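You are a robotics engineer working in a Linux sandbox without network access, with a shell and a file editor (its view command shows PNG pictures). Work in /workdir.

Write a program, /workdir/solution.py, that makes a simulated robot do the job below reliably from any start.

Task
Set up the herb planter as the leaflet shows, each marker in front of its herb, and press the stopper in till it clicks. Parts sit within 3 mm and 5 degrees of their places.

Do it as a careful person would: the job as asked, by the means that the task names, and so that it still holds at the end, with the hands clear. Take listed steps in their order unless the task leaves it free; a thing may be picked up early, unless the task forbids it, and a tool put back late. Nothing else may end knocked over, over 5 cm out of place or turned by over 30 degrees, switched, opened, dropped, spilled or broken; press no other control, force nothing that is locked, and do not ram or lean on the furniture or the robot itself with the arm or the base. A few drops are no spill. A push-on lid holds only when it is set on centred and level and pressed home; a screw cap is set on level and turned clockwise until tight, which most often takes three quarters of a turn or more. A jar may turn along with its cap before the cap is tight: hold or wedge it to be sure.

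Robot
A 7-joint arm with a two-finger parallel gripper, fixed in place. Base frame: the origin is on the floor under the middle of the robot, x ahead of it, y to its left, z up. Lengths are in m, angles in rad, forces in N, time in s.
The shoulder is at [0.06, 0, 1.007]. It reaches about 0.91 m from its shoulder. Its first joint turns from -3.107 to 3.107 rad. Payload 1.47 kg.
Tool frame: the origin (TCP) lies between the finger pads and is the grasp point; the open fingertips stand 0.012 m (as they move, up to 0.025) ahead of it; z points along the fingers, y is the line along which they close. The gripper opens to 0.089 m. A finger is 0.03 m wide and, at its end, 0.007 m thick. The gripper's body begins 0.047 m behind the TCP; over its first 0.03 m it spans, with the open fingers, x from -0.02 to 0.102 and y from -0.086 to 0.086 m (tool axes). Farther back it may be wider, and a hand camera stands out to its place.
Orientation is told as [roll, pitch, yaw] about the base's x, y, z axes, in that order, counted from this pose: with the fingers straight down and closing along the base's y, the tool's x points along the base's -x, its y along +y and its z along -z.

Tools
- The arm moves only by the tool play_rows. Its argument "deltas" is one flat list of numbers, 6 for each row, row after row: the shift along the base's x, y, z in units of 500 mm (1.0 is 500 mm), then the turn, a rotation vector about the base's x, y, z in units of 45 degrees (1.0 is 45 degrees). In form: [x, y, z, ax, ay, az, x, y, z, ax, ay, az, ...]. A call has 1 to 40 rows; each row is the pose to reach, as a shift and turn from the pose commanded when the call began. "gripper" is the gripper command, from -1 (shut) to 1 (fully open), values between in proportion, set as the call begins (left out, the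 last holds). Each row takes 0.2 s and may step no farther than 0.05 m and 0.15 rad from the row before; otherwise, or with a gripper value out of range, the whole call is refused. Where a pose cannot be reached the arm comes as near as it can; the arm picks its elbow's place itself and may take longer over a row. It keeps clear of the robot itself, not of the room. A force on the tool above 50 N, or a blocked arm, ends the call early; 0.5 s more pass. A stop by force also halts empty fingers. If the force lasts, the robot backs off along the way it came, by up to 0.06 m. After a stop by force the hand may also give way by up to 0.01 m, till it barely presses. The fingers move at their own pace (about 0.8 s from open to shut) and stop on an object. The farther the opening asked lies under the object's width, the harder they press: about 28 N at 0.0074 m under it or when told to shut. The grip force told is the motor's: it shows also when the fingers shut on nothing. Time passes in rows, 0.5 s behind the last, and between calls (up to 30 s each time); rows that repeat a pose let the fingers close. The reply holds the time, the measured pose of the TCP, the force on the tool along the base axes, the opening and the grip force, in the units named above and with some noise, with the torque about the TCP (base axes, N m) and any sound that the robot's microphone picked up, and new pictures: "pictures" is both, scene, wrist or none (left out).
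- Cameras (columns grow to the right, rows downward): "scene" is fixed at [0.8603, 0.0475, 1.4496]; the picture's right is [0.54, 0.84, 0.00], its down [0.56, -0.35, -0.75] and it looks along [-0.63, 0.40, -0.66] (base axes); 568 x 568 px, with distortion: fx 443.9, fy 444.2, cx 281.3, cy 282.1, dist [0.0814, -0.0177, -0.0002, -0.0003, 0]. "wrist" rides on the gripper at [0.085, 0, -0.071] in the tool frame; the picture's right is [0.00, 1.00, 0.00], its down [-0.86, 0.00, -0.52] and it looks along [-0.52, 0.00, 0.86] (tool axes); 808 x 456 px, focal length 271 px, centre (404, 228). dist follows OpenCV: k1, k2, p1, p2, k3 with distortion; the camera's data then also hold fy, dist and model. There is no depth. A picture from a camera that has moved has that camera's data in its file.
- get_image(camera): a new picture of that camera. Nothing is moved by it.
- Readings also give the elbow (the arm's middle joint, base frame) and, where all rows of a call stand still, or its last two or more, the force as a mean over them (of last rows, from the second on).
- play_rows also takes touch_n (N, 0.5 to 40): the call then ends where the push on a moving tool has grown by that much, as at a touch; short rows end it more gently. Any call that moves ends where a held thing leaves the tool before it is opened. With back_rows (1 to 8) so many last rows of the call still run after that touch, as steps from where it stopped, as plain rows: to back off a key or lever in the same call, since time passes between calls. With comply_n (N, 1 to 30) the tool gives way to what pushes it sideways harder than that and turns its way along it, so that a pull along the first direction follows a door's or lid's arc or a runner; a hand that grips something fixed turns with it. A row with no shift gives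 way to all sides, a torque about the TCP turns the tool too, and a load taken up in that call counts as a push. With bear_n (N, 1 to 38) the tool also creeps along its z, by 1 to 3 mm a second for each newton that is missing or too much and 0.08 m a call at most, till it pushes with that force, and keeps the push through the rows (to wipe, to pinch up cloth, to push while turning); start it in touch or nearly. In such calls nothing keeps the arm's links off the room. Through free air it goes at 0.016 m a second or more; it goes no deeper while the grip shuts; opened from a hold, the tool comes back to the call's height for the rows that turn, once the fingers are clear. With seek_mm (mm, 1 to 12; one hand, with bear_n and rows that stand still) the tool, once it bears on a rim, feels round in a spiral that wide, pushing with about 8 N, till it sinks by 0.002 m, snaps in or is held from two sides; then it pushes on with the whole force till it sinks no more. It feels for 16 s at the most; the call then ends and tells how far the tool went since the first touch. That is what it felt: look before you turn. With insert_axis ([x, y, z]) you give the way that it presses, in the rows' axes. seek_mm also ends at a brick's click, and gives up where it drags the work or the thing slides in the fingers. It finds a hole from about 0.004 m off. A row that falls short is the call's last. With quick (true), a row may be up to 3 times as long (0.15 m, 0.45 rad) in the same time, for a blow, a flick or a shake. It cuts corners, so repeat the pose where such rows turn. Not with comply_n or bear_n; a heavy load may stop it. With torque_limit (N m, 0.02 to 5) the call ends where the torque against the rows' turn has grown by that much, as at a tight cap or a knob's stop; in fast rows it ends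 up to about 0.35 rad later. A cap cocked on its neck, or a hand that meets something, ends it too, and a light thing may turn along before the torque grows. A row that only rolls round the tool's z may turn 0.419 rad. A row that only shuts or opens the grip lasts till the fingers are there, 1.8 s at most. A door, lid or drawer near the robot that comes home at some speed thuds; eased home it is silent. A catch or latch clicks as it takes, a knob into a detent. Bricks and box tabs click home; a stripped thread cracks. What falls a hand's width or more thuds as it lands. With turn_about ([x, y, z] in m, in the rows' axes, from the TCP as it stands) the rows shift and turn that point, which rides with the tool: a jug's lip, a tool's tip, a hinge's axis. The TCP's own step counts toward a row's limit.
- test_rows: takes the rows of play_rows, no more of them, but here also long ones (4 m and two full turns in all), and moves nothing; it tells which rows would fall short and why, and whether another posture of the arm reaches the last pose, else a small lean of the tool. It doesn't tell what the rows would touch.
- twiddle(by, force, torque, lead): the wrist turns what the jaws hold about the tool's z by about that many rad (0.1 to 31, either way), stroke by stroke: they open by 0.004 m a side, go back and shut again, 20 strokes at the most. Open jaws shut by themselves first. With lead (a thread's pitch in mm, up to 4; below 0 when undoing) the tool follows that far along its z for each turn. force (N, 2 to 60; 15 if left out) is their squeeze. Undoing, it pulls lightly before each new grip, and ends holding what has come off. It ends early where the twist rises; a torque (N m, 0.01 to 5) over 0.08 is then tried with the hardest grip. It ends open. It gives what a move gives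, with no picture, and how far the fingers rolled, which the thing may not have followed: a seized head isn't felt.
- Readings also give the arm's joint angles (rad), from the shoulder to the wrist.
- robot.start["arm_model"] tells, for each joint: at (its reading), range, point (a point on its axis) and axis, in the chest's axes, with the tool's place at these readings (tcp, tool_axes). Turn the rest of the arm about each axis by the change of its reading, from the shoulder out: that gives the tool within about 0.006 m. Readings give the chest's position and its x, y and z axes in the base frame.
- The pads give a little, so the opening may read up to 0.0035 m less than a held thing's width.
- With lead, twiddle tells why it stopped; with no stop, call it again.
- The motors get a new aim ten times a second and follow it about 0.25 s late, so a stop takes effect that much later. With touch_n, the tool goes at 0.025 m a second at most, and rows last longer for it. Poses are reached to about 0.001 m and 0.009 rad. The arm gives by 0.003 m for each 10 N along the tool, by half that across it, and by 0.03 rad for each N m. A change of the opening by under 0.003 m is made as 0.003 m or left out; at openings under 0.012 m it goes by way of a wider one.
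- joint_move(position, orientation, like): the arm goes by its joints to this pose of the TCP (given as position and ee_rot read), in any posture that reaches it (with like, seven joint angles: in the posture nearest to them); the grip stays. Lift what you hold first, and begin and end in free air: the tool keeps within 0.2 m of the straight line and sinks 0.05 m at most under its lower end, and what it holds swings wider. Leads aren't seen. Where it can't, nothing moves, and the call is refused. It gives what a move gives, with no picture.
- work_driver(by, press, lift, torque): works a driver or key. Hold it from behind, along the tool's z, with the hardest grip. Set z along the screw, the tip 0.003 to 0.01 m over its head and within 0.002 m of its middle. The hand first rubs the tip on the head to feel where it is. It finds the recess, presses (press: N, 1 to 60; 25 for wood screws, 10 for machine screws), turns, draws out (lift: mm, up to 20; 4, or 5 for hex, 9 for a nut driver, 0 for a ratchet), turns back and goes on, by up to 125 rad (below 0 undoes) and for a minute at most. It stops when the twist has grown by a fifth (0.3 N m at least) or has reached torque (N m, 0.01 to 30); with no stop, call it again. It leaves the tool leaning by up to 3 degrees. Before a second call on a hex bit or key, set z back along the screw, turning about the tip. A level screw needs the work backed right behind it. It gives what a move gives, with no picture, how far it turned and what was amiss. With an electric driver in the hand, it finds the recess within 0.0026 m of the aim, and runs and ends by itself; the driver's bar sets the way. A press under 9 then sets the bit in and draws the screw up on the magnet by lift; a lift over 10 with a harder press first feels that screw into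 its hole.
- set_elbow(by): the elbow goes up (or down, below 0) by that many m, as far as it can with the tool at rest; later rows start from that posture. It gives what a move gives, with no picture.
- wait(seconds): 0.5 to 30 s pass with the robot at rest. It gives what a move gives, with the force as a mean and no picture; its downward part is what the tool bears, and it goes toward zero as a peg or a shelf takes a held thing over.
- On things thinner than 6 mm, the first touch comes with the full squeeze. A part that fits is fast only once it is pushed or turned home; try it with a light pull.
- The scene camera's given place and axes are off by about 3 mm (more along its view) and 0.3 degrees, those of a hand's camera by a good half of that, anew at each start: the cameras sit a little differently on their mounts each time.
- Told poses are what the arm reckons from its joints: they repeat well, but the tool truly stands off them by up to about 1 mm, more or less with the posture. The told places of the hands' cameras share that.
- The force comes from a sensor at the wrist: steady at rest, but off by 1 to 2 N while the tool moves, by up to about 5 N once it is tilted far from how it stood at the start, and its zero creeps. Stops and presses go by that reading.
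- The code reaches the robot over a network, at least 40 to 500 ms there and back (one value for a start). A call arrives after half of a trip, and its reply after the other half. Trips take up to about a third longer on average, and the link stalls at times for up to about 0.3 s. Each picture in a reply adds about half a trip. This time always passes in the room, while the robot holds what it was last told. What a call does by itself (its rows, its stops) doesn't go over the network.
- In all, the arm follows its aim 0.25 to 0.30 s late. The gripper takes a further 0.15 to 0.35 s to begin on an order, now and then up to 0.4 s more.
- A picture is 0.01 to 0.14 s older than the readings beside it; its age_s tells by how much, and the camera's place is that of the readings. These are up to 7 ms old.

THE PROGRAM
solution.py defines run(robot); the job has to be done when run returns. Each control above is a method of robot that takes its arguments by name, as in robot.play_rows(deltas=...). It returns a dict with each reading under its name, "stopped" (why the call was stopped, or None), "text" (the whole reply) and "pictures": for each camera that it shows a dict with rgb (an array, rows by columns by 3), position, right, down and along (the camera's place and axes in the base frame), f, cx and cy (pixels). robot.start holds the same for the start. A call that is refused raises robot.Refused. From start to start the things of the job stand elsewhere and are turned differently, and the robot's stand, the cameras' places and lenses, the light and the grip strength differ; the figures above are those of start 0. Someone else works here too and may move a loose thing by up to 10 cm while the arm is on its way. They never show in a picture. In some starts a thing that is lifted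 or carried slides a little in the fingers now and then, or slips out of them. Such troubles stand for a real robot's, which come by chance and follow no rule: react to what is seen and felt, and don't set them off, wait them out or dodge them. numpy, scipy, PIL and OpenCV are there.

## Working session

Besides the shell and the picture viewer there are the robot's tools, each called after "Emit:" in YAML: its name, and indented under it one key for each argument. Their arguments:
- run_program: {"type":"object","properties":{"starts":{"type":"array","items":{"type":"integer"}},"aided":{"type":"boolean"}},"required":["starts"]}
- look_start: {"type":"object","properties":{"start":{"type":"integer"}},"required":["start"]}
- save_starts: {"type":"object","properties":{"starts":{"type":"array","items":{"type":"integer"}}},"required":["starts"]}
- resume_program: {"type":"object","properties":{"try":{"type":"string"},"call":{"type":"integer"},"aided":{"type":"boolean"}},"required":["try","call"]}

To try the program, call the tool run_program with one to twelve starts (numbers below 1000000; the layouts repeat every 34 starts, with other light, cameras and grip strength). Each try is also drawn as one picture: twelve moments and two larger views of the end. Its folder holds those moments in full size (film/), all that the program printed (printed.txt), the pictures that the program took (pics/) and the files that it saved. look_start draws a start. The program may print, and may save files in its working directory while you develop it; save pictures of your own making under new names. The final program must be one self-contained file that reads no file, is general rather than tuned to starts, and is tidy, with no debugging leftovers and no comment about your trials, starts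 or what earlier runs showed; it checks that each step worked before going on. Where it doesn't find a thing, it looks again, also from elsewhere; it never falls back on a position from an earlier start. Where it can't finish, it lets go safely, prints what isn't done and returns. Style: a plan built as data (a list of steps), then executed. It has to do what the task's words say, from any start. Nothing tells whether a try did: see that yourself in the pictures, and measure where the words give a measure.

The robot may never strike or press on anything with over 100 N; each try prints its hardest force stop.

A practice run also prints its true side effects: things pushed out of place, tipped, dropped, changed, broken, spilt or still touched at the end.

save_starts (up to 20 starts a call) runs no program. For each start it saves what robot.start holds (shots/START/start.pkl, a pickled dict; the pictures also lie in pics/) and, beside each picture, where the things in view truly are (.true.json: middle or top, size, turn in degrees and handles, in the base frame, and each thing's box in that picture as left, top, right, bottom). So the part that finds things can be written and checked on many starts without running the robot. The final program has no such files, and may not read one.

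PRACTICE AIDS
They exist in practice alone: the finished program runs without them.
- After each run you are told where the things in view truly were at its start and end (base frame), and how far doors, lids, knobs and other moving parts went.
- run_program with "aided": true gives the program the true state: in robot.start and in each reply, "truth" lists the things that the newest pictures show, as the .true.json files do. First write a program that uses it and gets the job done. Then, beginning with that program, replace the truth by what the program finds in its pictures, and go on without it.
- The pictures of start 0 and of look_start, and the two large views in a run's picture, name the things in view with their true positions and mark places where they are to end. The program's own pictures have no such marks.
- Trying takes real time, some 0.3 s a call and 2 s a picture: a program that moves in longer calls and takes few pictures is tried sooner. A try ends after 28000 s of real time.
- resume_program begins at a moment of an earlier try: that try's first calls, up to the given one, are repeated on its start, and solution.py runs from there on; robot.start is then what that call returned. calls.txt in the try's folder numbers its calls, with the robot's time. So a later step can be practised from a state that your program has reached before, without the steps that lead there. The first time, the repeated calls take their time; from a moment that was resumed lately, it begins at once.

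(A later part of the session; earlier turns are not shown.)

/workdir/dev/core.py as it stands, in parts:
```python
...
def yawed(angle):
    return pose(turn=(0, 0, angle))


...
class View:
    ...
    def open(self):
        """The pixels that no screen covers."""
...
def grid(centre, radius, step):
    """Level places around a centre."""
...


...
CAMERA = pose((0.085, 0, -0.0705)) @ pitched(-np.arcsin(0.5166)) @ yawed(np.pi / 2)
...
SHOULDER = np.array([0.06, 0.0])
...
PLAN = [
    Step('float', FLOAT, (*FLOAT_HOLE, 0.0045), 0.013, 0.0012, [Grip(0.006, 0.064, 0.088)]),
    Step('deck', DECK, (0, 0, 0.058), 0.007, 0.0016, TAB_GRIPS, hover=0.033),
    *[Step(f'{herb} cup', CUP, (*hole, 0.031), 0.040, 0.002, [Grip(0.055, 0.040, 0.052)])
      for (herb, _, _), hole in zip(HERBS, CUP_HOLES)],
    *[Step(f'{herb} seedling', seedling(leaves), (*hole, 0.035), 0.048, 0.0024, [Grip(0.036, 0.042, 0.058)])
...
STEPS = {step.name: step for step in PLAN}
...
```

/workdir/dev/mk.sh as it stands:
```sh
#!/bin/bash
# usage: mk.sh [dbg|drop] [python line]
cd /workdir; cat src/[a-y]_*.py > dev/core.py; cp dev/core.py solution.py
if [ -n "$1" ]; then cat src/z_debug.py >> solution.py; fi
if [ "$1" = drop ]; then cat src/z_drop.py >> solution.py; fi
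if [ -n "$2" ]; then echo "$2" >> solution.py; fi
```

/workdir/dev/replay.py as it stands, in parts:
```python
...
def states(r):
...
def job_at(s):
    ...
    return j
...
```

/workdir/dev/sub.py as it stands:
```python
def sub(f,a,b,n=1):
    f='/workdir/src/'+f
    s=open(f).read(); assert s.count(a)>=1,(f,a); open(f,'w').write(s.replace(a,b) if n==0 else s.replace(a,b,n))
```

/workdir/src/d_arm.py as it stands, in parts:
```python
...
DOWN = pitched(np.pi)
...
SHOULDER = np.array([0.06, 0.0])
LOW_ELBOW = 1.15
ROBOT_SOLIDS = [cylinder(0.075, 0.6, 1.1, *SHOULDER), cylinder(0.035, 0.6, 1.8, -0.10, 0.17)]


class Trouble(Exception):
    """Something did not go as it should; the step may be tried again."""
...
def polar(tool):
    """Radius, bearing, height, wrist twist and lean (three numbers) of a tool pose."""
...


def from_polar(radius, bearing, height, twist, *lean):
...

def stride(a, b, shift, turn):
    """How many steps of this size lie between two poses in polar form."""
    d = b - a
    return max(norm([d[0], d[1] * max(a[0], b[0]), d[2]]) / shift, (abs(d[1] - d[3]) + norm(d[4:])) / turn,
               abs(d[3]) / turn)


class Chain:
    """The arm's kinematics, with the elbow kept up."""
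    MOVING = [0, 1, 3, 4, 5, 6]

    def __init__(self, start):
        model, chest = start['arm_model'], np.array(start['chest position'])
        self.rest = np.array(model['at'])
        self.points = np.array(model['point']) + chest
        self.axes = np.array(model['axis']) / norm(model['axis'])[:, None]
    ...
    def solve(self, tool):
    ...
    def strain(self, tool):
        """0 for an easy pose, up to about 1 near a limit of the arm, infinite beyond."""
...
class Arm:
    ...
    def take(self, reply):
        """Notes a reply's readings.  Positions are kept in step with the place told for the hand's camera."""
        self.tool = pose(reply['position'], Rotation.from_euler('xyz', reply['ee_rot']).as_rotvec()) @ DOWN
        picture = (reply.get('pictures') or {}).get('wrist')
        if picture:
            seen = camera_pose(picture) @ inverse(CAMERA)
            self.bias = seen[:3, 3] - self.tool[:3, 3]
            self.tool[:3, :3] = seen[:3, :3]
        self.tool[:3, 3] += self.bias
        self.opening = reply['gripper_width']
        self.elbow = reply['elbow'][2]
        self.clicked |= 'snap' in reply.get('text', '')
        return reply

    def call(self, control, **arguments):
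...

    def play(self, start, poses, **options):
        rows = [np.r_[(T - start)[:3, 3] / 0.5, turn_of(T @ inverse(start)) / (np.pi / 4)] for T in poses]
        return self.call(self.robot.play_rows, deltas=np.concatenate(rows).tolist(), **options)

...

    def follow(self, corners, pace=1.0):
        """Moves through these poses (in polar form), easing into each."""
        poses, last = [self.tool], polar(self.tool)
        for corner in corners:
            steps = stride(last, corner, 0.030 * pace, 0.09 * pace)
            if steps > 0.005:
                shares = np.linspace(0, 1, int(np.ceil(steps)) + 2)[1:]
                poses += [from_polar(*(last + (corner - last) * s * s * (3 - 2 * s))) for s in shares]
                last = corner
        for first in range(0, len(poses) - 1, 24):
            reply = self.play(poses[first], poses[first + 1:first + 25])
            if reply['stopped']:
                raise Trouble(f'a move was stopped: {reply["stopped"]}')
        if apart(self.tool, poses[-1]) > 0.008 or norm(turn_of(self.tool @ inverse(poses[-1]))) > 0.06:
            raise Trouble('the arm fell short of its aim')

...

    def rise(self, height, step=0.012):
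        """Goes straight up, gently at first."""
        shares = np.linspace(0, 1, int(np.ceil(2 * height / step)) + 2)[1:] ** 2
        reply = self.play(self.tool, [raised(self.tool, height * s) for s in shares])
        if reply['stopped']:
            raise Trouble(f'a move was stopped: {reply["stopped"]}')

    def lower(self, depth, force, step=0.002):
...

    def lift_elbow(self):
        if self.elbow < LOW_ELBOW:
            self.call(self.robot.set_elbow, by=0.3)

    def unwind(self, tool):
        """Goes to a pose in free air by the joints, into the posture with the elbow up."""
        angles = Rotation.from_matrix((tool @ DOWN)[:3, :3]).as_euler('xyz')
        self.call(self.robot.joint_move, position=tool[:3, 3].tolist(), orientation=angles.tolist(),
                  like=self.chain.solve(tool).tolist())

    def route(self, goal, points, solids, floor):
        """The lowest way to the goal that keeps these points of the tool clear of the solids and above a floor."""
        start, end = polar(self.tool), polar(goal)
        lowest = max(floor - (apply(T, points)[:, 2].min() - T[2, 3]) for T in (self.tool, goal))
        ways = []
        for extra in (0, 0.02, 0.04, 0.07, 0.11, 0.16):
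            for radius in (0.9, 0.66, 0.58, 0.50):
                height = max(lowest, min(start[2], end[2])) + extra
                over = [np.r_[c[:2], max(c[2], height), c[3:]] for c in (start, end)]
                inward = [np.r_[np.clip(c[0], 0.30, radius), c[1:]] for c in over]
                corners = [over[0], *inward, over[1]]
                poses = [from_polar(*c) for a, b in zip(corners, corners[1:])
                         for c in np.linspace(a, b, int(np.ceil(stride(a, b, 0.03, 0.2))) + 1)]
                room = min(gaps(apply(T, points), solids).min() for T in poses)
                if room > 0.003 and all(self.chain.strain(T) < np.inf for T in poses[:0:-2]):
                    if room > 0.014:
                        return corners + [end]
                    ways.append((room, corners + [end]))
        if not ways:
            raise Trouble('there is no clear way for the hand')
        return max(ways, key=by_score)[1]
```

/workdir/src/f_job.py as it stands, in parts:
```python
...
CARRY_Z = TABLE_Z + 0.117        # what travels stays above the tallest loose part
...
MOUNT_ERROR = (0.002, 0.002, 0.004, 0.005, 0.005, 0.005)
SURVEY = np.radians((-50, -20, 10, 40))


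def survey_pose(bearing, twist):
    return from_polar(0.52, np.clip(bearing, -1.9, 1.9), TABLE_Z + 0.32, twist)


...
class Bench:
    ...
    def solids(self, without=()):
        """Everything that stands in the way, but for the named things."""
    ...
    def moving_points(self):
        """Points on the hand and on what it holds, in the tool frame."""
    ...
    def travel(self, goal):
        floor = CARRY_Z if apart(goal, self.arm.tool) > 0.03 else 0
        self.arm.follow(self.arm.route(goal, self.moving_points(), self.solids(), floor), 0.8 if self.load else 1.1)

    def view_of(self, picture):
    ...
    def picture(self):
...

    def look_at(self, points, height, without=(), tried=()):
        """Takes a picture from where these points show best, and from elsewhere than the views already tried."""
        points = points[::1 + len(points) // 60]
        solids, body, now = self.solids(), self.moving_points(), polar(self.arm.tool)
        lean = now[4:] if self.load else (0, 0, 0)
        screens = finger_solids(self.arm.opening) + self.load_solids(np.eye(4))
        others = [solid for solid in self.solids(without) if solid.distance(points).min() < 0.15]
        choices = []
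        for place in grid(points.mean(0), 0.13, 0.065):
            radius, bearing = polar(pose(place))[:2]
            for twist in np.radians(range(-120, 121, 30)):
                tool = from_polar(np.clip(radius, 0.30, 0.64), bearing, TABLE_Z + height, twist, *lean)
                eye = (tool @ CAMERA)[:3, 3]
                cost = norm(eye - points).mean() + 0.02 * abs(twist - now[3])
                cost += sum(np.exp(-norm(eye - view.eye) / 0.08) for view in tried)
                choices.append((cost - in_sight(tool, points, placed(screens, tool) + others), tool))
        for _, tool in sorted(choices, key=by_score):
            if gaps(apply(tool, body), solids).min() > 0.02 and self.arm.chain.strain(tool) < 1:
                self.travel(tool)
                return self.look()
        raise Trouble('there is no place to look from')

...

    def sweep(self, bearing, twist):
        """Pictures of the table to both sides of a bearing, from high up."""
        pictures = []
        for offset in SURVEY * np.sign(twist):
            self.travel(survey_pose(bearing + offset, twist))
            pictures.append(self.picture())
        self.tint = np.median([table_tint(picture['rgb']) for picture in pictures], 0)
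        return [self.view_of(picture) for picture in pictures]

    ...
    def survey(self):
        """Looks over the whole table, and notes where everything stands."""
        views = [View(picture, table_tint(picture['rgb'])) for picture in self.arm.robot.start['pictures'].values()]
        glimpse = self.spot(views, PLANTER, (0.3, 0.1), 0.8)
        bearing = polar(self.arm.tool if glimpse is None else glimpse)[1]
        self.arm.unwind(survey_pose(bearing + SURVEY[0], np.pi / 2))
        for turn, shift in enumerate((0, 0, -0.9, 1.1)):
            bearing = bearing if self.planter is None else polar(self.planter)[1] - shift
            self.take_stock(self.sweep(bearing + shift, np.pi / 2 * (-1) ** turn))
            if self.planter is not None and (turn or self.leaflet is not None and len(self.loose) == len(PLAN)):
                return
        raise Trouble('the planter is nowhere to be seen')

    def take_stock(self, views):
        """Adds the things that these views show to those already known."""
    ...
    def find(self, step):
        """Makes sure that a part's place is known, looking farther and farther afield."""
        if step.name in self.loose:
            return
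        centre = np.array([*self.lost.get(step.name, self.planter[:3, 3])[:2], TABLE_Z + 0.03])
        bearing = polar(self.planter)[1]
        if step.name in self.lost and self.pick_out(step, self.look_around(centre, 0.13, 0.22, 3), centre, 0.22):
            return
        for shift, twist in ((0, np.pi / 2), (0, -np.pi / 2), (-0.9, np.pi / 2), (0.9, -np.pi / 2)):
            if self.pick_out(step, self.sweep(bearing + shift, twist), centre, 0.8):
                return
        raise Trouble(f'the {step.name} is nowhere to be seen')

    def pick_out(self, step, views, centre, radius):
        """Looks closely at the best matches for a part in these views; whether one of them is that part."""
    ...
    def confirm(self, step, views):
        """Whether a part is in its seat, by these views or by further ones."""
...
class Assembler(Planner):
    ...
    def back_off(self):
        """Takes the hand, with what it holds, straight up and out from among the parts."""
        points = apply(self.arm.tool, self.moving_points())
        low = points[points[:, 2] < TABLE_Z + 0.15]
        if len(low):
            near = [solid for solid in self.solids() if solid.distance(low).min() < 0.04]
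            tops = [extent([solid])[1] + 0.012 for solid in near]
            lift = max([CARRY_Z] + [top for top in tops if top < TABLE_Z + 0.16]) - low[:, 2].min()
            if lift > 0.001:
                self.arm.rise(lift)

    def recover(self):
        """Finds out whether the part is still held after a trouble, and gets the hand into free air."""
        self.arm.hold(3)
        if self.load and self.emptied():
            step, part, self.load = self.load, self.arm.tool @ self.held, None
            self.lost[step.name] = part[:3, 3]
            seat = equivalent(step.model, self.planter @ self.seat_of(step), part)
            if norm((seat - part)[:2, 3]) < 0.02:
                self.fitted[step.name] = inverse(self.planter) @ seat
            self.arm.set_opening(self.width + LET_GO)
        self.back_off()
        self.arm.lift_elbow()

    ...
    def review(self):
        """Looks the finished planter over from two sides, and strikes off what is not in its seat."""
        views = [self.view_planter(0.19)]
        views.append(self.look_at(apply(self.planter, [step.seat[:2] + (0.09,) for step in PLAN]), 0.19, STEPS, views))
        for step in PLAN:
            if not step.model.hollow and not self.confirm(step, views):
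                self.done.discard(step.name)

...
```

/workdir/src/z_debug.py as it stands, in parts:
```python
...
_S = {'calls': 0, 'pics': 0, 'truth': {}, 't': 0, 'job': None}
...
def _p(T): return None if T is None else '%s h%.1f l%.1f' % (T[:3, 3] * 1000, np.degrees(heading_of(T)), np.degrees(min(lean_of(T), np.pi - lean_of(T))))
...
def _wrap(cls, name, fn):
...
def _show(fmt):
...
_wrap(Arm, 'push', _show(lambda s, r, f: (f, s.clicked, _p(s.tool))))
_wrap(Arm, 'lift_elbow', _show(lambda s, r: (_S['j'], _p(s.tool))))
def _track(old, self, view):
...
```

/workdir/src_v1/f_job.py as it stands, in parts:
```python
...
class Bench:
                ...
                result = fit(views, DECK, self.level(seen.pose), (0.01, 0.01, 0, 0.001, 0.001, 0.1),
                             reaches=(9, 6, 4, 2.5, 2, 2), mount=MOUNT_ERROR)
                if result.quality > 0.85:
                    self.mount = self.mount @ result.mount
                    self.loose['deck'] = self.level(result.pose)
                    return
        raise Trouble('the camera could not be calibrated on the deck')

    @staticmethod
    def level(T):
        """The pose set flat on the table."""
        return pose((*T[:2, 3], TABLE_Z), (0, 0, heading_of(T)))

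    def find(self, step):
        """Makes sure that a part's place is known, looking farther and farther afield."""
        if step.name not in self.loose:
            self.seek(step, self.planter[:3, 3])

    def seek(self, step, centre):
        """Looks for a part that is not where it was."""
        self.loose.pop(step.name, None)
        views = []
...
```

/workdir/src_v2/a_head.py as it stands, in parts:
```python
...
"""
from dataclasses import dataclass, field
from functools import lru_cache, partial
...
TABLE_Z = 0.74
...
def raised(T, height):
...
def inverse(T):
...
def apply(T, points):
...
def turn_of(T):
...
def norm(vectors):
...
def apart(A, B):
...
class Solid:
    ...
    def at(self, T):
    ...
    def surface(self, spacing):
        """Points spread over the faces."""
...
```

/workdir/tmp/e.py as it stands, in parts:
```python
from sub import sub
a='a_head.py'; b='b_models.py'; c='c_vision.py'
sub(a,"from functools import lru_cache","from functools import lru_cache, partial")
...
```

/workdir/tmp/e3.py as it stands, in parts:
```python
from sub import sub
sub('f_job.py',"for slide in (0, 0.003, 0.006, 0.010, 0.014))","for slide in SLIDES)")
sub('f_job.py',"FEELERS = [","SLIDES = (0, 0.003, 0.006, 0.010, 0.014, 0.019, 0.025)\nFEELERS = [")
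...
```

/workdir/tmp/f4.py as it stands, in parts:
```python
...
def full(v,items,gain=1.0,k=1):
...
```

```bash
cd /workdir && cp -r src src_v3 && cat > tmp/e1.py <<'EOF'
from sub import sub
import re
s=open('/workdir/src/d_arm.py').read()
# follow
a=s.index("    def follow(self"); b=s.index("    def rise(self")
s=s[:a]+'''    def follow(self, legs, pace=1.0):
        """Moves along these lines of poses (in polar form), easing into and out of each."""
        poses = [self.tool]
        for leg in map(np.array, legs):
            along = lengths(leg, 0.046 * pace, 0.135 * pace)
            if along[-1] > 0.004:
                rows = np.arange(np.ceil(along[-1]) + 2)
                marks = np.cumsum(np.minimum(np.minimum(rows + 1, len(rows) - rows), 3))
                ways = [np.interp(marks / marks[-1] * along[-1], along, column) for column in leg.T]
                poses += [from_polar(*way) for way in zip(*ways)]
        count = min(int(20 / pace), 40)
        for first in range(0, len(poses) - 1, count):
            self.check(self.play(poses[first], poses[first + 1:first + 1 + count]))
        if apart(self.tool, poses[-1]) > 0.008 or norm(turn_of(self.tool @ inverse(poses[-1]))) > 0.06:
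            raise Trouble('the arm fell short of its aim')

    def move(self, tool, pace=1.0):
        self.follow([[polar(self.tool), polar(tool)]], pace)

'''+s[b:]
s=s.replace('''        reply = self.play(self.tool, [raised(self.tool, height * s) for s in shares])
        if reply['stopped']:
            raise Trouble(f'a move was stopped: {reply["stopped"]}')
''','''        self.check(self.play(self.tool, [raised(self.tool, height * s) for s in shares]))
''')
s=s.replace('''    def play(self, start''','''    @staticmethod
    def check(reply):
        if reply['stopped']:
            raise Trouble(f'a move was stopped: {reply["stopped"]}')

    def play(self, start''')
a=s.index("def stride("); b=s.index("class Chain")
s=s[:a]+'''def lengths(line, shift, turn):
    """How far along a line of poses in polar form each one lies, in steps of this shift or turn."""
    d = np.diff(line, axis=0)
    shifts = norm(d[:, :3] * np.transpose([d[:, 0] ** 0, np.maximum(line[1:, 0], line[:-1, 0]), d[:, 0] ** 0]))
    turns = np.maximum(np.abs(d[:, 1] - d[:, 3]) + norm(d[:, 4:]), np.abs(d[:, 3]))
    return np.r_[0, np.cumsum(np.maximum(shifts / shift, turns / turn))]


def curves(start, end):
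    """Lines of poses from start to end (in polar form): the direct one, and others that swing in or out."""
    middle = (start + end) / 2
    bends = [middle] + [np.r_[radius, bearing, middle[2:]] for radius in (0.40, 0.48, 0.56, 0.64)
                        for bearing in (start[1], middle[1], end[1])]
    for bend in bends:
        count = int(lengths(np.array([start, bend, end]), 0.015, 0.1)[-1]) + 2
        s = np.linspace(0, 1, count)[:, None]
        yield (1 - s) ** 2 * start + 2 * s * (1 - s) * bend + s ** 2 * end


class Relief:
    """The height of the tallest thing over each place of the table, with all things widened by a margin."""
    CELL, COUNT = 0.005, 500

    def __init__(self, solids, margin):
        heights = np.full((self.COUNT, self.COUNT), TABLE_Z, np.float32)
        for points in (solid.surface(0.007) for solid in solids):
            np.maximum.at(heights, self.cells(points), points[:, 2])
        size = 2 * round(margin / self.CELL) + 1
        self.heights = cv2.dilate(heights, cv2.getStructuringElement(cv2.MORPH_ELLIPSE, (size, size)))

    def cells(self, points):
        return tuple(np.clip(points[:, :2] / self.CELL + self.COUNT / 2, 0, self.COUNT - 1).astype(int).T)

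    def lift(self, points, clearance, floor):
        """By how much these points must rise to stay clear of everything and above the floor."""
        return (np.maximum(self.heights[self.cells(points)] + clearance, floor) - points[:, 2]).max()


'''+s[b:]
a=s.index("    def lift_elbow(")
s=s[:a]+'''    def unwind(self, tool):
        """Goes to a pose in free air by the joints, into the posture with the elbow up."""
        angles = Rotation.from_matrix((tool @ DOWN)[:3, :3]).as_euler('xyz')
        self.call(self.robot.joint_move, position=tool[:3, 3].tolist(), orientation=angles.tolist(),
                  like=self.chain.solve(tool).tolist())

    def straighten(self):
        """Brings the arm back to its usual posture, if the wrist has flipped or the elbow has sunk."""
        if self.joints[5] < 0 or abs(self.joints[4]) > 2.4:
            now = polar(self.tool)
            high = np.r_[now[:2], max(now[2], HIGHEST - 0.04), now[3:]]
            with suppress(Trouble):
                self.follow([[now, high, np.r_[min(now[0], 0.45), high[1:]]]])
            self.unwind(from_polar(0.45, now[1], HIGHEST, 0))
        elif self.elbow < LOW_ELBOW:
            self.call(self.robot.set_elbow, by=0.3)

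    def route(self, goal, points, solids, floor, low):
        """The legs of a way to the goal that keeps these points of the tool clear of the solids and above a floor.

        A low way keeps as near to the table as it can, and goes round the things on it rather than over them.
        """
        start, end = polar(self.tool), polar(goal)
        for margin, clearance in ((0.02, 0.028), (0.01, 0.012)):
            relief, ways = Relief(solids, margin), []
            for line in curves(start, end):
                needed = line[:, 2] + [relief.lift(apply(from_polar(*way), points), clearance, floor) for way in line]
                line[:, 2] = min(start[2], end[2]) if low else line[:, 2]
                along = lengths(line, 1, 6)
                line[:, 2] = np.maximum(line[:, 2], (needed - 1.5 * np.abs(along - along[:, None])).max(1))
                inwards = max(min(start[0], end[0]) - line[:, 0].min(), 0)
                cost = np.diff(along) @ (line[1:, 2] - TABLE_Z) + 0.1 * np.ptp(line[:, 2]) + 0.3 * inwards
                ways.append((cost, line))
            for _, line in sorted(ways, key=by_score):
                if line[:, 2].max() < max(HIGHEST, start[2] + 0.01) and all(
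                        self.chain.strain(from_polar(*way)) < np.inf for way in line[:0:-4]):
                    return [[start, line[0]], line, [line[-1], end]]
        raise Trouble('there is no clear way for the hand')
'''
s=s.replace("        self.elbow = reply['elbow'][2]\n","        self.joints, self.elbow = reply['joint angles'], reply['elbow'][2]\n")
s=s.replace("LOW_ELBOW = 1.15\n","LOW_ELBOW = 1.15\nHIGHEST = TABLE_Z + 0.37         # for the TCP\n")
s=s.replace('''    shifts = norm(d[:, :3] * np.transpose([d[:, 0] ** 0, np.maximum(line[1:, 0], line[:-1, 0]), d[:, 0] ** 0]))
''','''    shifts = np.hypot(norm(d[:, [0, 2]]), d[:, 1] * np.maximum(line[1:, 0], line[:-1, 0]))
''')
open('/workdir/src/d_arm.py','w').write(s)
sub('a_head.py','from dataclasses import','from contextlib import suppress\nfrom dataclasses import')
sub('f_job.py','''        floor = CARRY_Z if apart(goal, self.arm.tool) > 0.03 else 0
        self.arm.follow(self.arm.route(goal, self.moving_points(), self.solids(), floor), 0.8 if self.load else 1.1)
''','''        """Goes to a pose: briskly over the tops of the parts when empty, slowly and low with a load."""
        floor, pace = (CARRY_Z, 0.5) if self.load else (CLEAR_Z, 1.0)
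        self.arm.follow(self.arm.route(goal, self.moving_points(), self.solids(), floor, bool(self.load)), pace)
''')
s=open('/workdir/src/f_job.py').read()
s=s.replace('CARRY_Z','CLEAR_Z').replace("floor, pace = (CLEAR_Z, 0.5)","floor, pace = (CARRY_Z, 0.5)")
s=s.replace("CLEAR_Z = TABLE_Z + 0.117        # what travels stays above the tallest loose part\n",
"CLEAR_Z = TABLE_Z + 0.117        # above the tallest loose part\nCARRY_Z = TABLE_Z + 0.045        # for the underside of a load\n")
s=s.replace('self.arm.lift_elbow()','self.arm.straighten()')
open('/workdir/src/f_job.py','w').write(s)
# survey
sub('f_job.py','''SURVEY = np.radians((-50, -20, 10, 40))


def survey_pose(bearing, twist):
    return from_polar(0.52, np.clip(bearing, -1.9, 1.9), TABLE_Z + 0.32, twist)
''','''SURVEY = np.radians([(34, 90), (10, 90), (-14, 90), (14, -90), (-10, -90), (-34, -90)])      # bearings and twists


def survey_poses(bearing, radius=0.52):
    return [from_polar(radius, bearing + offset, TABLE_Z + 0.32, twist) for offset, twist in SURVEY]
''')
sub('f_job.py','''    def sweep(self, bearing, twist):
        """Pictures of the table to both sides of a bearing, from high up."""
        pictures = []
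        for offset in SURVEY * np.sign(twist):
            self.travel(survey_pose(bearing + offset, twist))
            pictures.append(self.picture())
''','''    def sweep(self, poses):
        """Views of the whole table from these poses."""
        pictures = []
        for tool in poses:
            self.travel(tool)
            pictures.append(self.picture())
''')
sub('f_job.py','''        self.arm.unwind(survey_pose(bearing + SURVEY[0], np.pi / 2))
        for turn, shift in enumerate((0, 0, -0.9, 1.1)):
            bearing = bearing if self.planter is None else polar(self.planter)[1] - shift
            self.take_stock(self.sweep(bearing + shift, np.pi / 2 * (-1) ** turn))
            if self.planter is not None and (turn or self.leaflet is not None and len(self.loose) == len(PLAN)):
                return
        raise Trouble('the planter is nowhere to be seen')
''','''        self.arm.unwind(survey_poses(bearing)[0])
        for radius in (0.52, 0.42):
            self.take_stock(self.sweep(survey_poses(bearing, radius)))
            if self.leaflet is not None and len(self.loose) == len(PLAN):
                return
            bearing = bearing if self.planter is None else polar(self.planter)[1]
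        if self.planter is None:
            raise Trouble('the planter is nowhere to be seen')
''')
sub('f_job.py','''        for shift, twist in ((0, np.pi / 2), (0, -np.pi / 2), (-0.9, np.pi / 2), (0.9, -np.pi / 2)):
            if self.pick_out(step, self.sweep(bearing + shift, twist), centre, 0.8):
''','''        for radius in (0.52, 0.40):
            if self.pick_out(step, self.sweep(survey_poses(bearing, radius)), centre, 0.8):
''')
sub('z_debug.py',"_wrap(Arm, 'lift_elbow', _show(lambda s, r: (_S['j'], _p(s.tool))))","_wrap(Arm, 'unwind', _show(lambda s, r, T: (_S['j'], _p(s.tool))))")
EOF
dev/py tmp/e1.py; grep -n "CLEAR_Z\|CARRY_Z" src/f_job.py; grep -h -m1 "travel" runs/019*/log.txt | cut -c1-150; cat dev/py
```

```text
5:CLEAR_Z = TABLE_Z + 0.117        # above the tallest loose part
6:CARRY_Z = TABLE_Z + 0.045        # for the underside of a load
68:        floor, pace = (CARRY_Z, 0.5) if self.load else (CLEAR_Z, 1.0)
322:                lifted = raised(tool, max(CLEAR_Z - part[2, 3], 0.02))
407:        self.travel(raised(part @ inverse(held), max(CLEAR_Z - tips, above)))
408:        for height in (above, 0) if CLEAR_Z - tips > above + 0.012 else (0,):
525:        self.travel(raised(goal, CLEAR_Z - goal[2, 3]) @ inverse(self.held))
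557:        lift = CLEAR_Z - TABLE_Z
577:            lift = max([CLEAR_Z] + [top for top in tops if top < TABLE_Z + 0.16]) - low[:, 2].min()
[c2 p1 t6]    travel ('[ 559.4  144.8 1060. ] h106.2 l0.0', ([0.3, 0.14, -0.02, 1.6, -0.0, 1.4, 1.58], 1.2889)) 0.8s
[c2 p1 t6]    travel ('[  32.8 -519.3 1060. ] h-3.0 l0.0', ([-1.56, 0.15, -0.06, 1.6, 0.0, 1.4, 1.57], 1.289)) 1.3s
[c2 p1 t7]    travel ('[ 578.9   33.9 1060. ] h93.7 l0.0', ([0.1, 0.14, -0.04, 1.6, 0.01, 1.4, 1.57], 1.29)) 1.8s
[c2 p1 t8]    travel ('[ 367.5 -419.3 1060. ] h36.3 l0.0', ([-0.88, 0.14, -0.06, 1.6, 0.01, 1.4, 1.57], 1.2888)) 1.8s
[c2 p1 t7]    travel ('[ 579.4   24.3 1060. ] h92.7 l0.0', ([0.08, 0.14, -0.03, 1.6, 0.0, 1.4, 1.57], 1.2899)) 1.6s
[c2 p1 t7]    travel ('[ 578.7   37.3 1060. ] h94.1 l0.0', ([0.18, 0.14, -0.12, 1.6, 0.01, 1.4, 1.56], 1.2902)) 1.6s
#!/bin/bash
cd /workdir; OMP_NUM_THREADS=1 OPENBLAS_NUM_THREADS=1 PYTHONPATH=$PYTHONPATH:dev:tmp exec python3 "$@"
```

```bash
cd /workdir && cat > tmp/e2.py <<'EOF'
from sub import sub
s=open('/workdir/src/f_job.py').read()
a=s.index("        points = apply(self.arm.tool, self.moving_points())\n        low"); b=s.index("    def recover(self")
s=s[:a]+'''        points = apply(self.arm.tool, self.moving_points())
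        lift = Relief(self.solids(), 0.02).lift(points, 0.015, CARRY_Z if self.load else CLEAR_Z)
        if lift > 0.001:
            self.arm.rise(min(lift, 0.16))

'''+s[b:]
open('/workdir/src/f_job.py','w').write(s)
sub('f_job.py','''        choices = []
        for place in grid(points.mean(0), 0.13, 0.065):
''','''        limit, choices = max(self.aside(points.mean(0)), 0.33), []
        for place in grid(points.mean(0), 0.13, 0.065):
''')
sub('f_job.py','''                cost = norm(eye - points).mean() + 0.02 * abs(twist - now[3])
''','''                if max(self.aside(eye), self.aside(tool[:3, 3])) > limit + 0.01:
                    continue
                cost = norm(eye - points).mean() + 0.02 * abs(twist - now[3])
''')
sub('f_job.py','''    def look_at(self, points''','''    def aside(self, point):
        """How far along the table a point lies from the planter.  Beyond the parts there may be a wall."""
        return abs(apply(yawed(-polar(self.planter)[1]), point - (*SHOULDER, 0))[1])

    def look_at(self, points''')
sub('f_job.py',"            if not step.model.hollow and not self.confirm(step, views):","            if step.name in self.done and not step.model.hollow and not self.confirm(step, views):")
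EOF
dev/py tmp/e2.py; dev/mk.sh dbg; cat > tmp/t1.py <<'EOF'
from replay import *
import time
for T in survey_poses(0.0):
    c=T@CAMERA; e=c[:3,3]; a=c[:3,2]; print(np.round(T[:3,3],2), np.round(e+a*(TABLE_Z-e[2])/a[2],2))
S=states('019_start102')
for k in range(8,len(S)-1):
    s,n=S[k],S[k+1]
    if s['load'] is None and n['load'] and n['load']!='deck' or (k%17==0 and not n['load']):
        j=job_at(s); j.load=STEPS.get(n['load']); j.held=n['held']
        if j.load: j.loose.pop(n['load'],None)
        t=time.time()
        legs=j.arm.route(n['tool'],j.moving_points(),j.solids(),CARRY_Z if j.load else CLEAR_Z,bool(j.load))
        L=legs[1]; print(n['load'],'%.1fs'%(time.time()-t),len(L),'r',np.round(L[::max(1,len(L)//6),0],2),'z',np.round((np.r_[legs[0][0][2],L[::max(1,len(L)//8),2],L[-1,2],legs[2][1][2]]-TABLE_Z)*1000).astype(int))
EOF
dev/py tmp/t1.py
```

```text
[0.49 0.29 1.06] [0.41 0.42 0.74]
[0.57 0.09 1.06] [0.55 0.24 0.74]
[ 0.56 -0.13  1.06] [0.6  0.02 0.74]
[0.56 0.13 1.06] [ 0.6  -0.02  0.74]
[ 0.57 -0.09  1.06] [ 0.55 -0.24  0.74]
[ 0.49 -0.29  1.06] [ 0.41 -0.42  0.74]
float 0.1s 21 r [0.7  0.68 0.67 0.66 0.65 0.65 0.65] z [ 92 137 137 137 137 137 139 145 162 185 185 185 185 208]
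rosemary cup 0.1s 16 r [0.61 0.6  0.59 0.58 0.57 0.56 0.56 0.55] z [ 62 107 107 107 121 161 161 161 161 161 179]
None 0.0s 2 r [0.55 0.55] z [137 139 139 139 138]
basil cup 0.1s 30 r [0.35 0.37 0.4  0.43 0.48 0.53] z [ 64 109 154 194 154 109 119 163 175 175 175 183 181]
thyme cup 0.1s 30 r [0.74 0.71 0.68 0.66 0.64 0.62] z [ 65 110 110 110 110 110 128 130 164 185 185 185 182]
rosemary seedling 0.1s 24 r [0.61 0.6  0.58 0.57 0.56 0.55] z [ 67 112 112 112 112 112 126 178 178 178 183]
None 0.0s 3 r [0.55 0.55 0.55] z [154 154 163 172 172 172]
basil seedling 0.1s 31 r [0.48 0.53 0.56 0.58 0.59 0.59 0.58] z [ 66 111 111 111 111 111 111 165 208 231 231 186 186 183]
thyme seedling 0.1s 37 r [0.33 0.35 0.39 0.43 0.49 0.54 0.61] z [ 66 111 111 111 111 113 124 165 172 232 186 186 183]
None 0.1s 6 r [0.79 0.79 0.79 0.79 0.79 0.79] z [144 144 143 143 143 143 143 143  78]
rosemary marker 0.1s 46 r [0.79 0.68 0.59 0.53 0.49 0.48 0.48] z [ 50  93  91  93  93  91  91  91 116 145 178 178 164]
basil marker 0.1s 33 r [0.71 0.67 0.63 0.6  0.57 0.55 0.53] z [ 47  93  88  88  88  88  88 122 142 187 187 161]
thyme marker 0.1s 28 r [0.75 0.7  0.65 0.62 0.59 0.58 0.57] z [ 50  91  91  91  91  93  93 119 145 145 183 183 163]
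filler neck 0.1s 11 r [0.69 0.68 0.67 0.66 0.65 0.65 0.64 0.63 0.63 0.62 0.62] z [ 37  94 110 126 136 136 136 136 136 136 136 136 136 154]
stopper 0.1s 16 r [0.62 0.62 0.63 0.63 0.63 0.63 0.62 0.62] z [ 33  78  78  78 101 126 138 146 147 151 150]
None 0.1s 7 r [0.61 0.61 0.61 0.62 0.62 0.62 0.63] z [170 170 170 170 170 170 170 170 170 170]
```

Emit:
run_program:
  starts: [138,142,144,152,162,166]
  aided: true

```text
start 138: the program ran to its end; ended at 799 s after 303 calls; force stops 0; side effects: none; picture: runs/021_start138/film.png
truly, at the start (base frame, m): green herb planter middle [0.464, 0.469, 0.772], turned -60.0 degrees; water level float middle [0.51, 0.154, 0.784], turned -23.0 degrees; planter deck middle [0.336, 0.328, 0.757], turned -42.0 degrees; planting cup middle [0.291, 0.804, 0.766], turned -36.0 degrees; rosemary seedling middle [0.354, 0.643, 0.791], turned -114.0 degrees; rosemary marker middle [0.693, 0.22, 0.762], turned 45.0 degrees; planting cup middle [0.155, 0.569, 0.766], turned -141.0 degrees; purple basil seedling middle [0.148, 0.675, 0.791], turned 36.0 degrees; basil marker middle [0.599, 0.127, 0.762], turned 45.0 degrees; planting cup middle [0.279, 0.574, 0.766], turned 127.0 degrees; golden thyme seedling middle [0.063, 0.579, 0.791], turned -3.0 degrees; thyme marker middle [0.646, 0.173, 0.762], turned 45.0 degrees; filler neck middle [0.684, 0.112, 0.752], turned -144.0 degrees; filler stopper middle [0.497, 0.24, 0.749], turned 40.0 degrees
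truly, at the end (base frame, m): green herb planter middle [0.464, 0.469, 0.772], turned -60.0 degrees; water level float middle [0.543, 0.393, 0.789], turned 8.0 degrees; planter deck middle [0.464, 0.47, 0.815], turned -60.0 degrees; planting cup middle [0.497, 0.438, 0.797], turned -20.0 degrees; rosemary seedling middle [0.427, 0.558, 0.826], turned -63.0 degrees; rosemary marker middle [0.382, 0.532, 0.815], turned 120.0 degrees; planting cup middle [0.461, 0.498, 0.797], turned 40.0 degrees; purple basil seedling middle [0.461, 0.498, 0.826], turned -144.0 degrees; basil marker middle [0.417, 0.472, 0.815], turned -59.0 degrees; planting cup middle [0.427, 0.559, 0.797], turned 52.0 degrees; golden thyme seedling middle [0.497, 0.437, 0.826], turned -94.0 degrees; thyme marker middle [0.452, 0.411, 0.815], turned 121.0 degrees; filler neck middle [0.497, 0.366, 0.813], turned -159.0 degrees; filler stopper middle [0.497, 0.366, 0.83], turned 81.0 degrees; marker holder middle [0.646, 0.173, 0.749], turned -45.0 degrees
The herb planter is set up.

start 142: the program ran to its end; ended at 723 s after 298 calls; force stops 0; side effects: none; picture: runs/021_start142/film.png
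truly, at the start (base frame, m): green herb planter middle [0.428, 0.483, 0.772], turned -26.0 degrees; water level float middle [0.412, 0.245, 0.784], turned -75.0 degrees; planter deck middle [0.249, 0.336, 0.757], turned -37.0 degrees; planting cup middle [0.141, 0.496, 0.766], turned 133.0 degrees; rosemary seedling middle [0.183, 0.615, 0.791], turned -89.0 degrees; rosemary marker middle [0.539, 0.175, 0.762], turned 55.0 degrees; planting cup middle [-0.002, 0.59, 0.766], turned -126.0 degrees; purple basil seedling middle [0.055, 0.527, 0.791], turned 2.0 degrees; basil marker middle [0.463, 0.067, 0.762], turned 55.0 degrees; planting cup middle [0.254, 0.806, 0.766], turned -86.0 degrees; golden thyme seedling middle [0.258, 0.666, 0.791], turned 112.0 degrees; thyme marker middle [0.501, 0.121, 0.762], turned 55.0 degrees; filler neck middle [0.643, 0.39, 0.752], turned 42.0 degrees; filler stopper middle [0.533, 0.262, 0.749], turned -72.0 degrees; marker holder middle [0.501, 0.121, 0.749], turned -35.0 degrees
truly, at the end (base frame, m): green herb planter middle [0.428, 0.483, 0.772], turned -26.0 degrees; water level float middle [0.536, 0.463, 0.789], turned -26.0 degrees; planter deck middle [0.429, 0.483, 0.815], turned -26.0 degrees; planting cup middle [0.348, 0.535, 0.797], turned -117.0 degrees; rosemary seedling middle [0.348, 0.536, 0.826], turned -130.0 degrees; rosemary marker middle [0.326, 0.489, 0.815], turned -27.0 degrees; planting cup middle [0.411, 0.504, 0.797], turned -107.0 degrees; purple basil seedling middle [0.411, 0.504, 0.826], turned 6.0 degrees; basil marker middle [0.389, 0.458, 0.815], turned 155.0 degrees; planting cup middle [0.474, 0.474, 0.797], turned -37.0 degrees; golden thyme seedling middle [0.474, 0.474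, 0.826], turned -156.0 degrees; thyme marker middle [0.452, 0.428, 0.815], turned 155.0 degrees; filler neck middle [0.513, 0.415, 0.813], turned 1.0 degrees; filler stopper middle [0.513, 0.415, 0.83], turned 8.0 degrees; marker holder middle [0.501, 0.121, 0.749], turned -35.0 degrees; leaflet middle [0.625, 0.652, 0.873], turned -55.0 degrees
The herb planter is set up.

start 144: the program ran to its end; ended at 715 s after 290 calls; force stops 0; side effects: none; picture: runs/021_start144/film.png
truly, at the start (base frame, m): green herb planter middle [0.366, 0.428, 0.772], turned -46.0 degrees; water level float middle [0.382, 0.168, 0.784], turned -33.0 degrees; planter deck middle [0.272, 0.302, 0.757], turned -45.0 degrees; planting cup middle [0.312, 0.8, 0.766], turned 114.0 degrees; rosemary seedling middle [0.055, 0.614, 0.791], turned 37.0 degrees; rosemary marker middle [0.66, 0.273, 0.762], turned 73.0 degrees; planting cup middle [0.113, 0.459, 0.766], turned 89.0 degrees; purple basil seedling middle [0.279, 0.641, 0.791], turned 28.0 degrees; basil marker middle [0.622, 0.147, 0.762], turned 73.0 degrees; planting cup middle [0.434, 0.541, 0.766], turned -40.0 degrees; golden thyme seedling middle [0.131, 0.603, 0.791], turned 54.0 degrees; thyme marker middle [0.641, 0.21, 0.762], turned 73.0 degrees; filler neck middle [0.578, 0.39, 0.752], turned 159.0 degrees; filler stopper middle [0.515, 0.316, 0.749], turned -49.0 degrees
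truly, at the end (base frame, m): green herb planter middle [0.366, 0.428, 0.772], turned -46.0 degrees; water level float middle [0.461, 0.373, 0.789], turned 11.0 degrees; planter deck middle [0.366, 0.429, 0.815], turned -46.0 degrees; planting cup middle [0.308, 0.505, 0.797], turned 22.0 degrees; rosemary seedling middle [0.308, 0.506, 0.826], turned -26.0 degrees; rosemary marker middle [0.272, 0.469, 0.815], turned 135.0 degrees; planting cup middle [0.358, 0.454, 0.797], turned 72.0 degrees; purple basil seedling middle [0.358, 0.455, 0.826], turned -168.0 degrees; basil marker middle [0.321, 0.42, 0.815], turned 134.0 degrees; planting cup middle [0.405, 0.405, 0.797], turned -133.0 degrees; golden thyme seedling middle [0.405, 0.406, 0.826], turned -19.0 degrees; thyme marker middle [0.369, 0.369, 0.815], turned 134.0 degrees; filler neck middle [0.423, 0.336, 0.813], turned 156.0 degrees; filler stopper middle [0.423, 0.336, 0.83], turned -20.0 degrees; leaflet middle [0.622, 0.611, 0.873], turned -52.0 degrees; marker holder middle [0.641, 0.21, 0.749], turned -17.0 degrees
The herb planter is set up.

start 152: the program ran to its end; ended at 1448 s after 742 calls; force stops 0; side effects: none; picture: runs/021_start152/film.png
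truly, at the start (base frame, m): green herb planter middle [0.51, -0.356, 0.772], turned 41.0 degrees; water level float middle [0.237, -0.373, 0.784], turned -129.0 degrees; planter deck middle [0.362, -0.241, 0.757], turned -124.0 degrees; planting cup middle [0.62, 0.038, 0.766], turned -22.0 degrees; rosemary seedling middle [0.754, -0.021, 0.791], turned 91.0 degrees; rosemary marker middle [0.224, -0.499, 0.762], turned -56.0 degrees; planting cup middle [0.693, -0.122, 0.766], turned 125.0 degrees; purple basil seedling middle [0.816, -0.315, 0.791], turned -135.0 degrees; basil marker middle [0.15, -0.39, 0.762], turned -56.0 degrees; planting cup middle [0.862, -0.205, 0.766], turned -42.0 degrees; golden thyme seedling middle [0.467, -0.078, 0.791], turned 168.0 degrees; thyme marker middle [0.187, -0.445, 0.762], turned -56.0 degrees; filler neck middle [0.182, -0.602, 0.752], turned -73.0 degrees; filler stopper middle [0.37, -0.507, 0.749], turned -149.0 degrees; stock carton middle [0.778, 0.155, 0.751], turned -40.0 degrees
truly, at the end (base frame, m): green herb planter middle [0.51, -0.356, 0.772], turned 41.0 degrees; water level float middle [0.068, -0.538, 0.785], turned -54.0 degrees; planter deck middle [0.362, -0.241, 0.757], turned -124.0 degrees; planting cup middle [0.62, 0.038, 0.766], turned -22.0 degrees; rosemary seedling middle [0.754, -0.021, 0.791], turned 91.0 degrees; rosemary marker middle [0.224, -0.499, 0.762], turned -56.0 degrees; planting cup middle [0.693, -0.122, 0.766], turned 125.0 degrees; purple basil seedling middle [0.816, -0.315, 0.791], turned -135.0 degrees; basil marker middle [0.15, -0.39, 0.762], turned -56.0 degrees; planting cup middle [0.862, -0.205, 0.766], turned -42.0 degrees; golden thyme seedling middle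 [0.467, -0.078, 0.791], turned 168.0 degrees; thyme marker middle [0.187, -0.445, 0.762], turned -56.0 degrees; filler neck middle [0.182, -0.602, 0.752], turned -73.0 degrees; filler stopper middle [0.37, -0.507, 0.749], turned -149.0 degrees; marker holder middle [0.187, -0.445, 0.749], turned -146.0 degrees
Gave up: the float does not go in
Not done: float, deck, rosemary cup, basil cup, thyme cup, rosemary seedling, basil seedling, thyme seedling, rosemary marker, basil marker, thyme marker, filler neck, stopper

start 162: the program ran to its end; ended at 796 s after 293 calls; force stops 0; side effects: none; picture: runs/021_start162/film.png
truly, at the start (base frame, m): green herb planter middle [0.523, 0.092, 0.772], turned -90.0 degrees; water level float middle [0.26, -0.029, 0.784], turned -66.0 degrees; planter deck middle [0.377, 0.117, 0.757], turned -94.0 degrees; planting cup middle [0.33, 0.401, 0.766], turned 157.0 degrees; rosemary seedling middle [0.613, 0.447, 0.791], turned -158.0 degrees; rosemary marker middle [0.458, -0.147, 0.762], turned 0.0 degrees; planting cup middle [0.43, 0.479, 0.766], turned -77.0 degrees; purple basil seedling middle [0.455, 0.358, 0.791], turned -104.0 degrees; basil marker middle [0.326, -0.147, 0.762], turned 0.0 degrees; planting cup middle [0.612, 0.326, 0.766], turned 57.0 degrees; golden thyme seedling middle [0.347, 0.486, 0.791], turned 55.0 degrees; thyme marker middle [0.392, -0.147, 0.762], turned 0.0 degrees; filler neck middle [0.579, -0.23, 0.752], turned -77.0 degrees; filler stopper middle [0.374, -0.054, 0.749], turned -88.0 degrees; stock carton middle [0.34, 0.66, 0.751], turned 5.0 degrees; butter portion middle [0.47, 0.655, 0.751], turned -10.0 degrees
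truly, at the end (base frame, m): green herb planter middle [0.523, 0.092, 0.772], turned -90.0 degrees; water level float middle [0.553, -0.014, 0.789], turned 173.0 degrees; planter deck middle [0.524, 0.092, 0.815], turned -90.0 degrees; planting cup middle [0.535, 0.116, 0.797], turned -23.0 degrees; rosemary seedling middle [0.536, 0.187, 0.826], turned -127.0 degrees; rosemary marker middle [0.484, 0.187, 0.815], turned 91.0 degrees; planting cup middle [0.536, 0.046, 0.797], turned -154.0 degrees; purple basil seedling middle [0.535, 0.117, 0.826], turned 89.0 degrees; basil marker middle [0.484, 0.116, 0.815], turned 91.0 degrees; planting cup middle [0.536, 0.187, 0.797], turned 86.0 degrees; golden thyme seedling middle [0.536, 0.047, 0.826], turned 176.0 degrees; thyme marker middle [0.484, 0.046, 0.815], turned -90.0 degrees; filler neck middle [0.501, -0.015, 0.813], turned -33.0 degrees; filler stopper middle [0.501, -0.015, 0.83], turned -43.0 degrees; leaflet middle [0.766, 0.042, 0.873], turned -74.0 degrees; marker holder middle [0.392, -0.147, 0.749], turned -90.0 degrees
The herb planter is set up.

start 166: the program ran to its end; ended at 1441 s after 522 calls; force stops 0; side effects: none; picture: runs/021_start166/film.png
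truly, at the start (base frame, m): green herb planter middle [0.673, 0.272, 0.772], turned 135.0 degrees; water level float middle [0.607, -0.036, 0.784], turned -67.0 degrees; planter deck middle [0.507, 0.121, 0.757], turned -40.0 degrees; planting cup middle [0.311, 0.247, 0.766], turned 78.0 degrees; rosemary seedling middle [0.449, 0.466, 0.791], turned 85.0 degrees; rosemary marker middle [0.805, -0.083, 0.762], turned 12.0 degrees; planting cup middle [0.362, 0.582, 0.766], turned 149.0 degrees; purple basil seedling middle [0.372, 0.325, 0.791], turned -84.0 degrees; basil marker middle [0.676, -0.111, 0.762], turned 12.0 degrees; planting cup middle [0.34, 0.428, 0.766], turned 117.0 degrees; golden thyme seedling middle [0.26, 0.305, 0.791], turned -52.0 degrees; thyme marker middle [0.741, -0.097, 0.762], turned 12.0 degrees; filler neck middle [0.675, 0.003, 0.752], turned 1.0 degrees; filler stopper middle [0.814, 0.061, 0.749], turned -31.0 degrees; stock carton middle [0.127, 0.495, 0.751], turned 50.0 degrees; butter portion middle [0.223, 0.583, 0.751], turned 35.0 degrees
truly, at the end (base frame, m): green herb planter middle [0.673, 0.272, 0.772], turned 135.0 degrees; water level float middle [0.577, 0.326, 0.789], turned 172.0 degrees; planter deck middle [0.674, 0.272, 0.815], turned 135.0 degrees; planting cup middle [0.684, 0.245, 0.797], turned 156.0 degrees; rosemary seedling middle [0.732, 0.195, 0.826], turned 131.0 degrees; rosemary marker middle [0.35, 0.365, 0.743], turned -9.0 degrees; planting cup middle [0.732, 0.196, 0.797], turned -17.0 degrees; purple basil seedling middle [0.684, 0.245, 0.826], turned -40.0 degrees; basil marker middle [0.677, -0.111, 0.762], turned 12.0 degrees; planting cup middle [0.633, 0.294, 0.797], turned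 -114.0 degrees; golden thyme seedling middle [0.633, 0.295, 0.826], turned 97.0 degrees; thyme marker middle [0.741, -0.097, 0.762], turned 12.0 degrees; filler neck middle [0.675, 0.003, 0.752], turned 1.0 degrees; filler stopper middle [0.814, 0.061, 0.749], turned -31.0 degrees; stock carton middle [0.127, 0.495, 0.751], turned 50.0 degrees; butter portion middle [0.223, 0.583, 0.751], turned 35.0 degrees
Gave up: the rosemary marker needs another grip
Not done: rosemary marker, basil marker, thyme marker, filler neck, stopper
```

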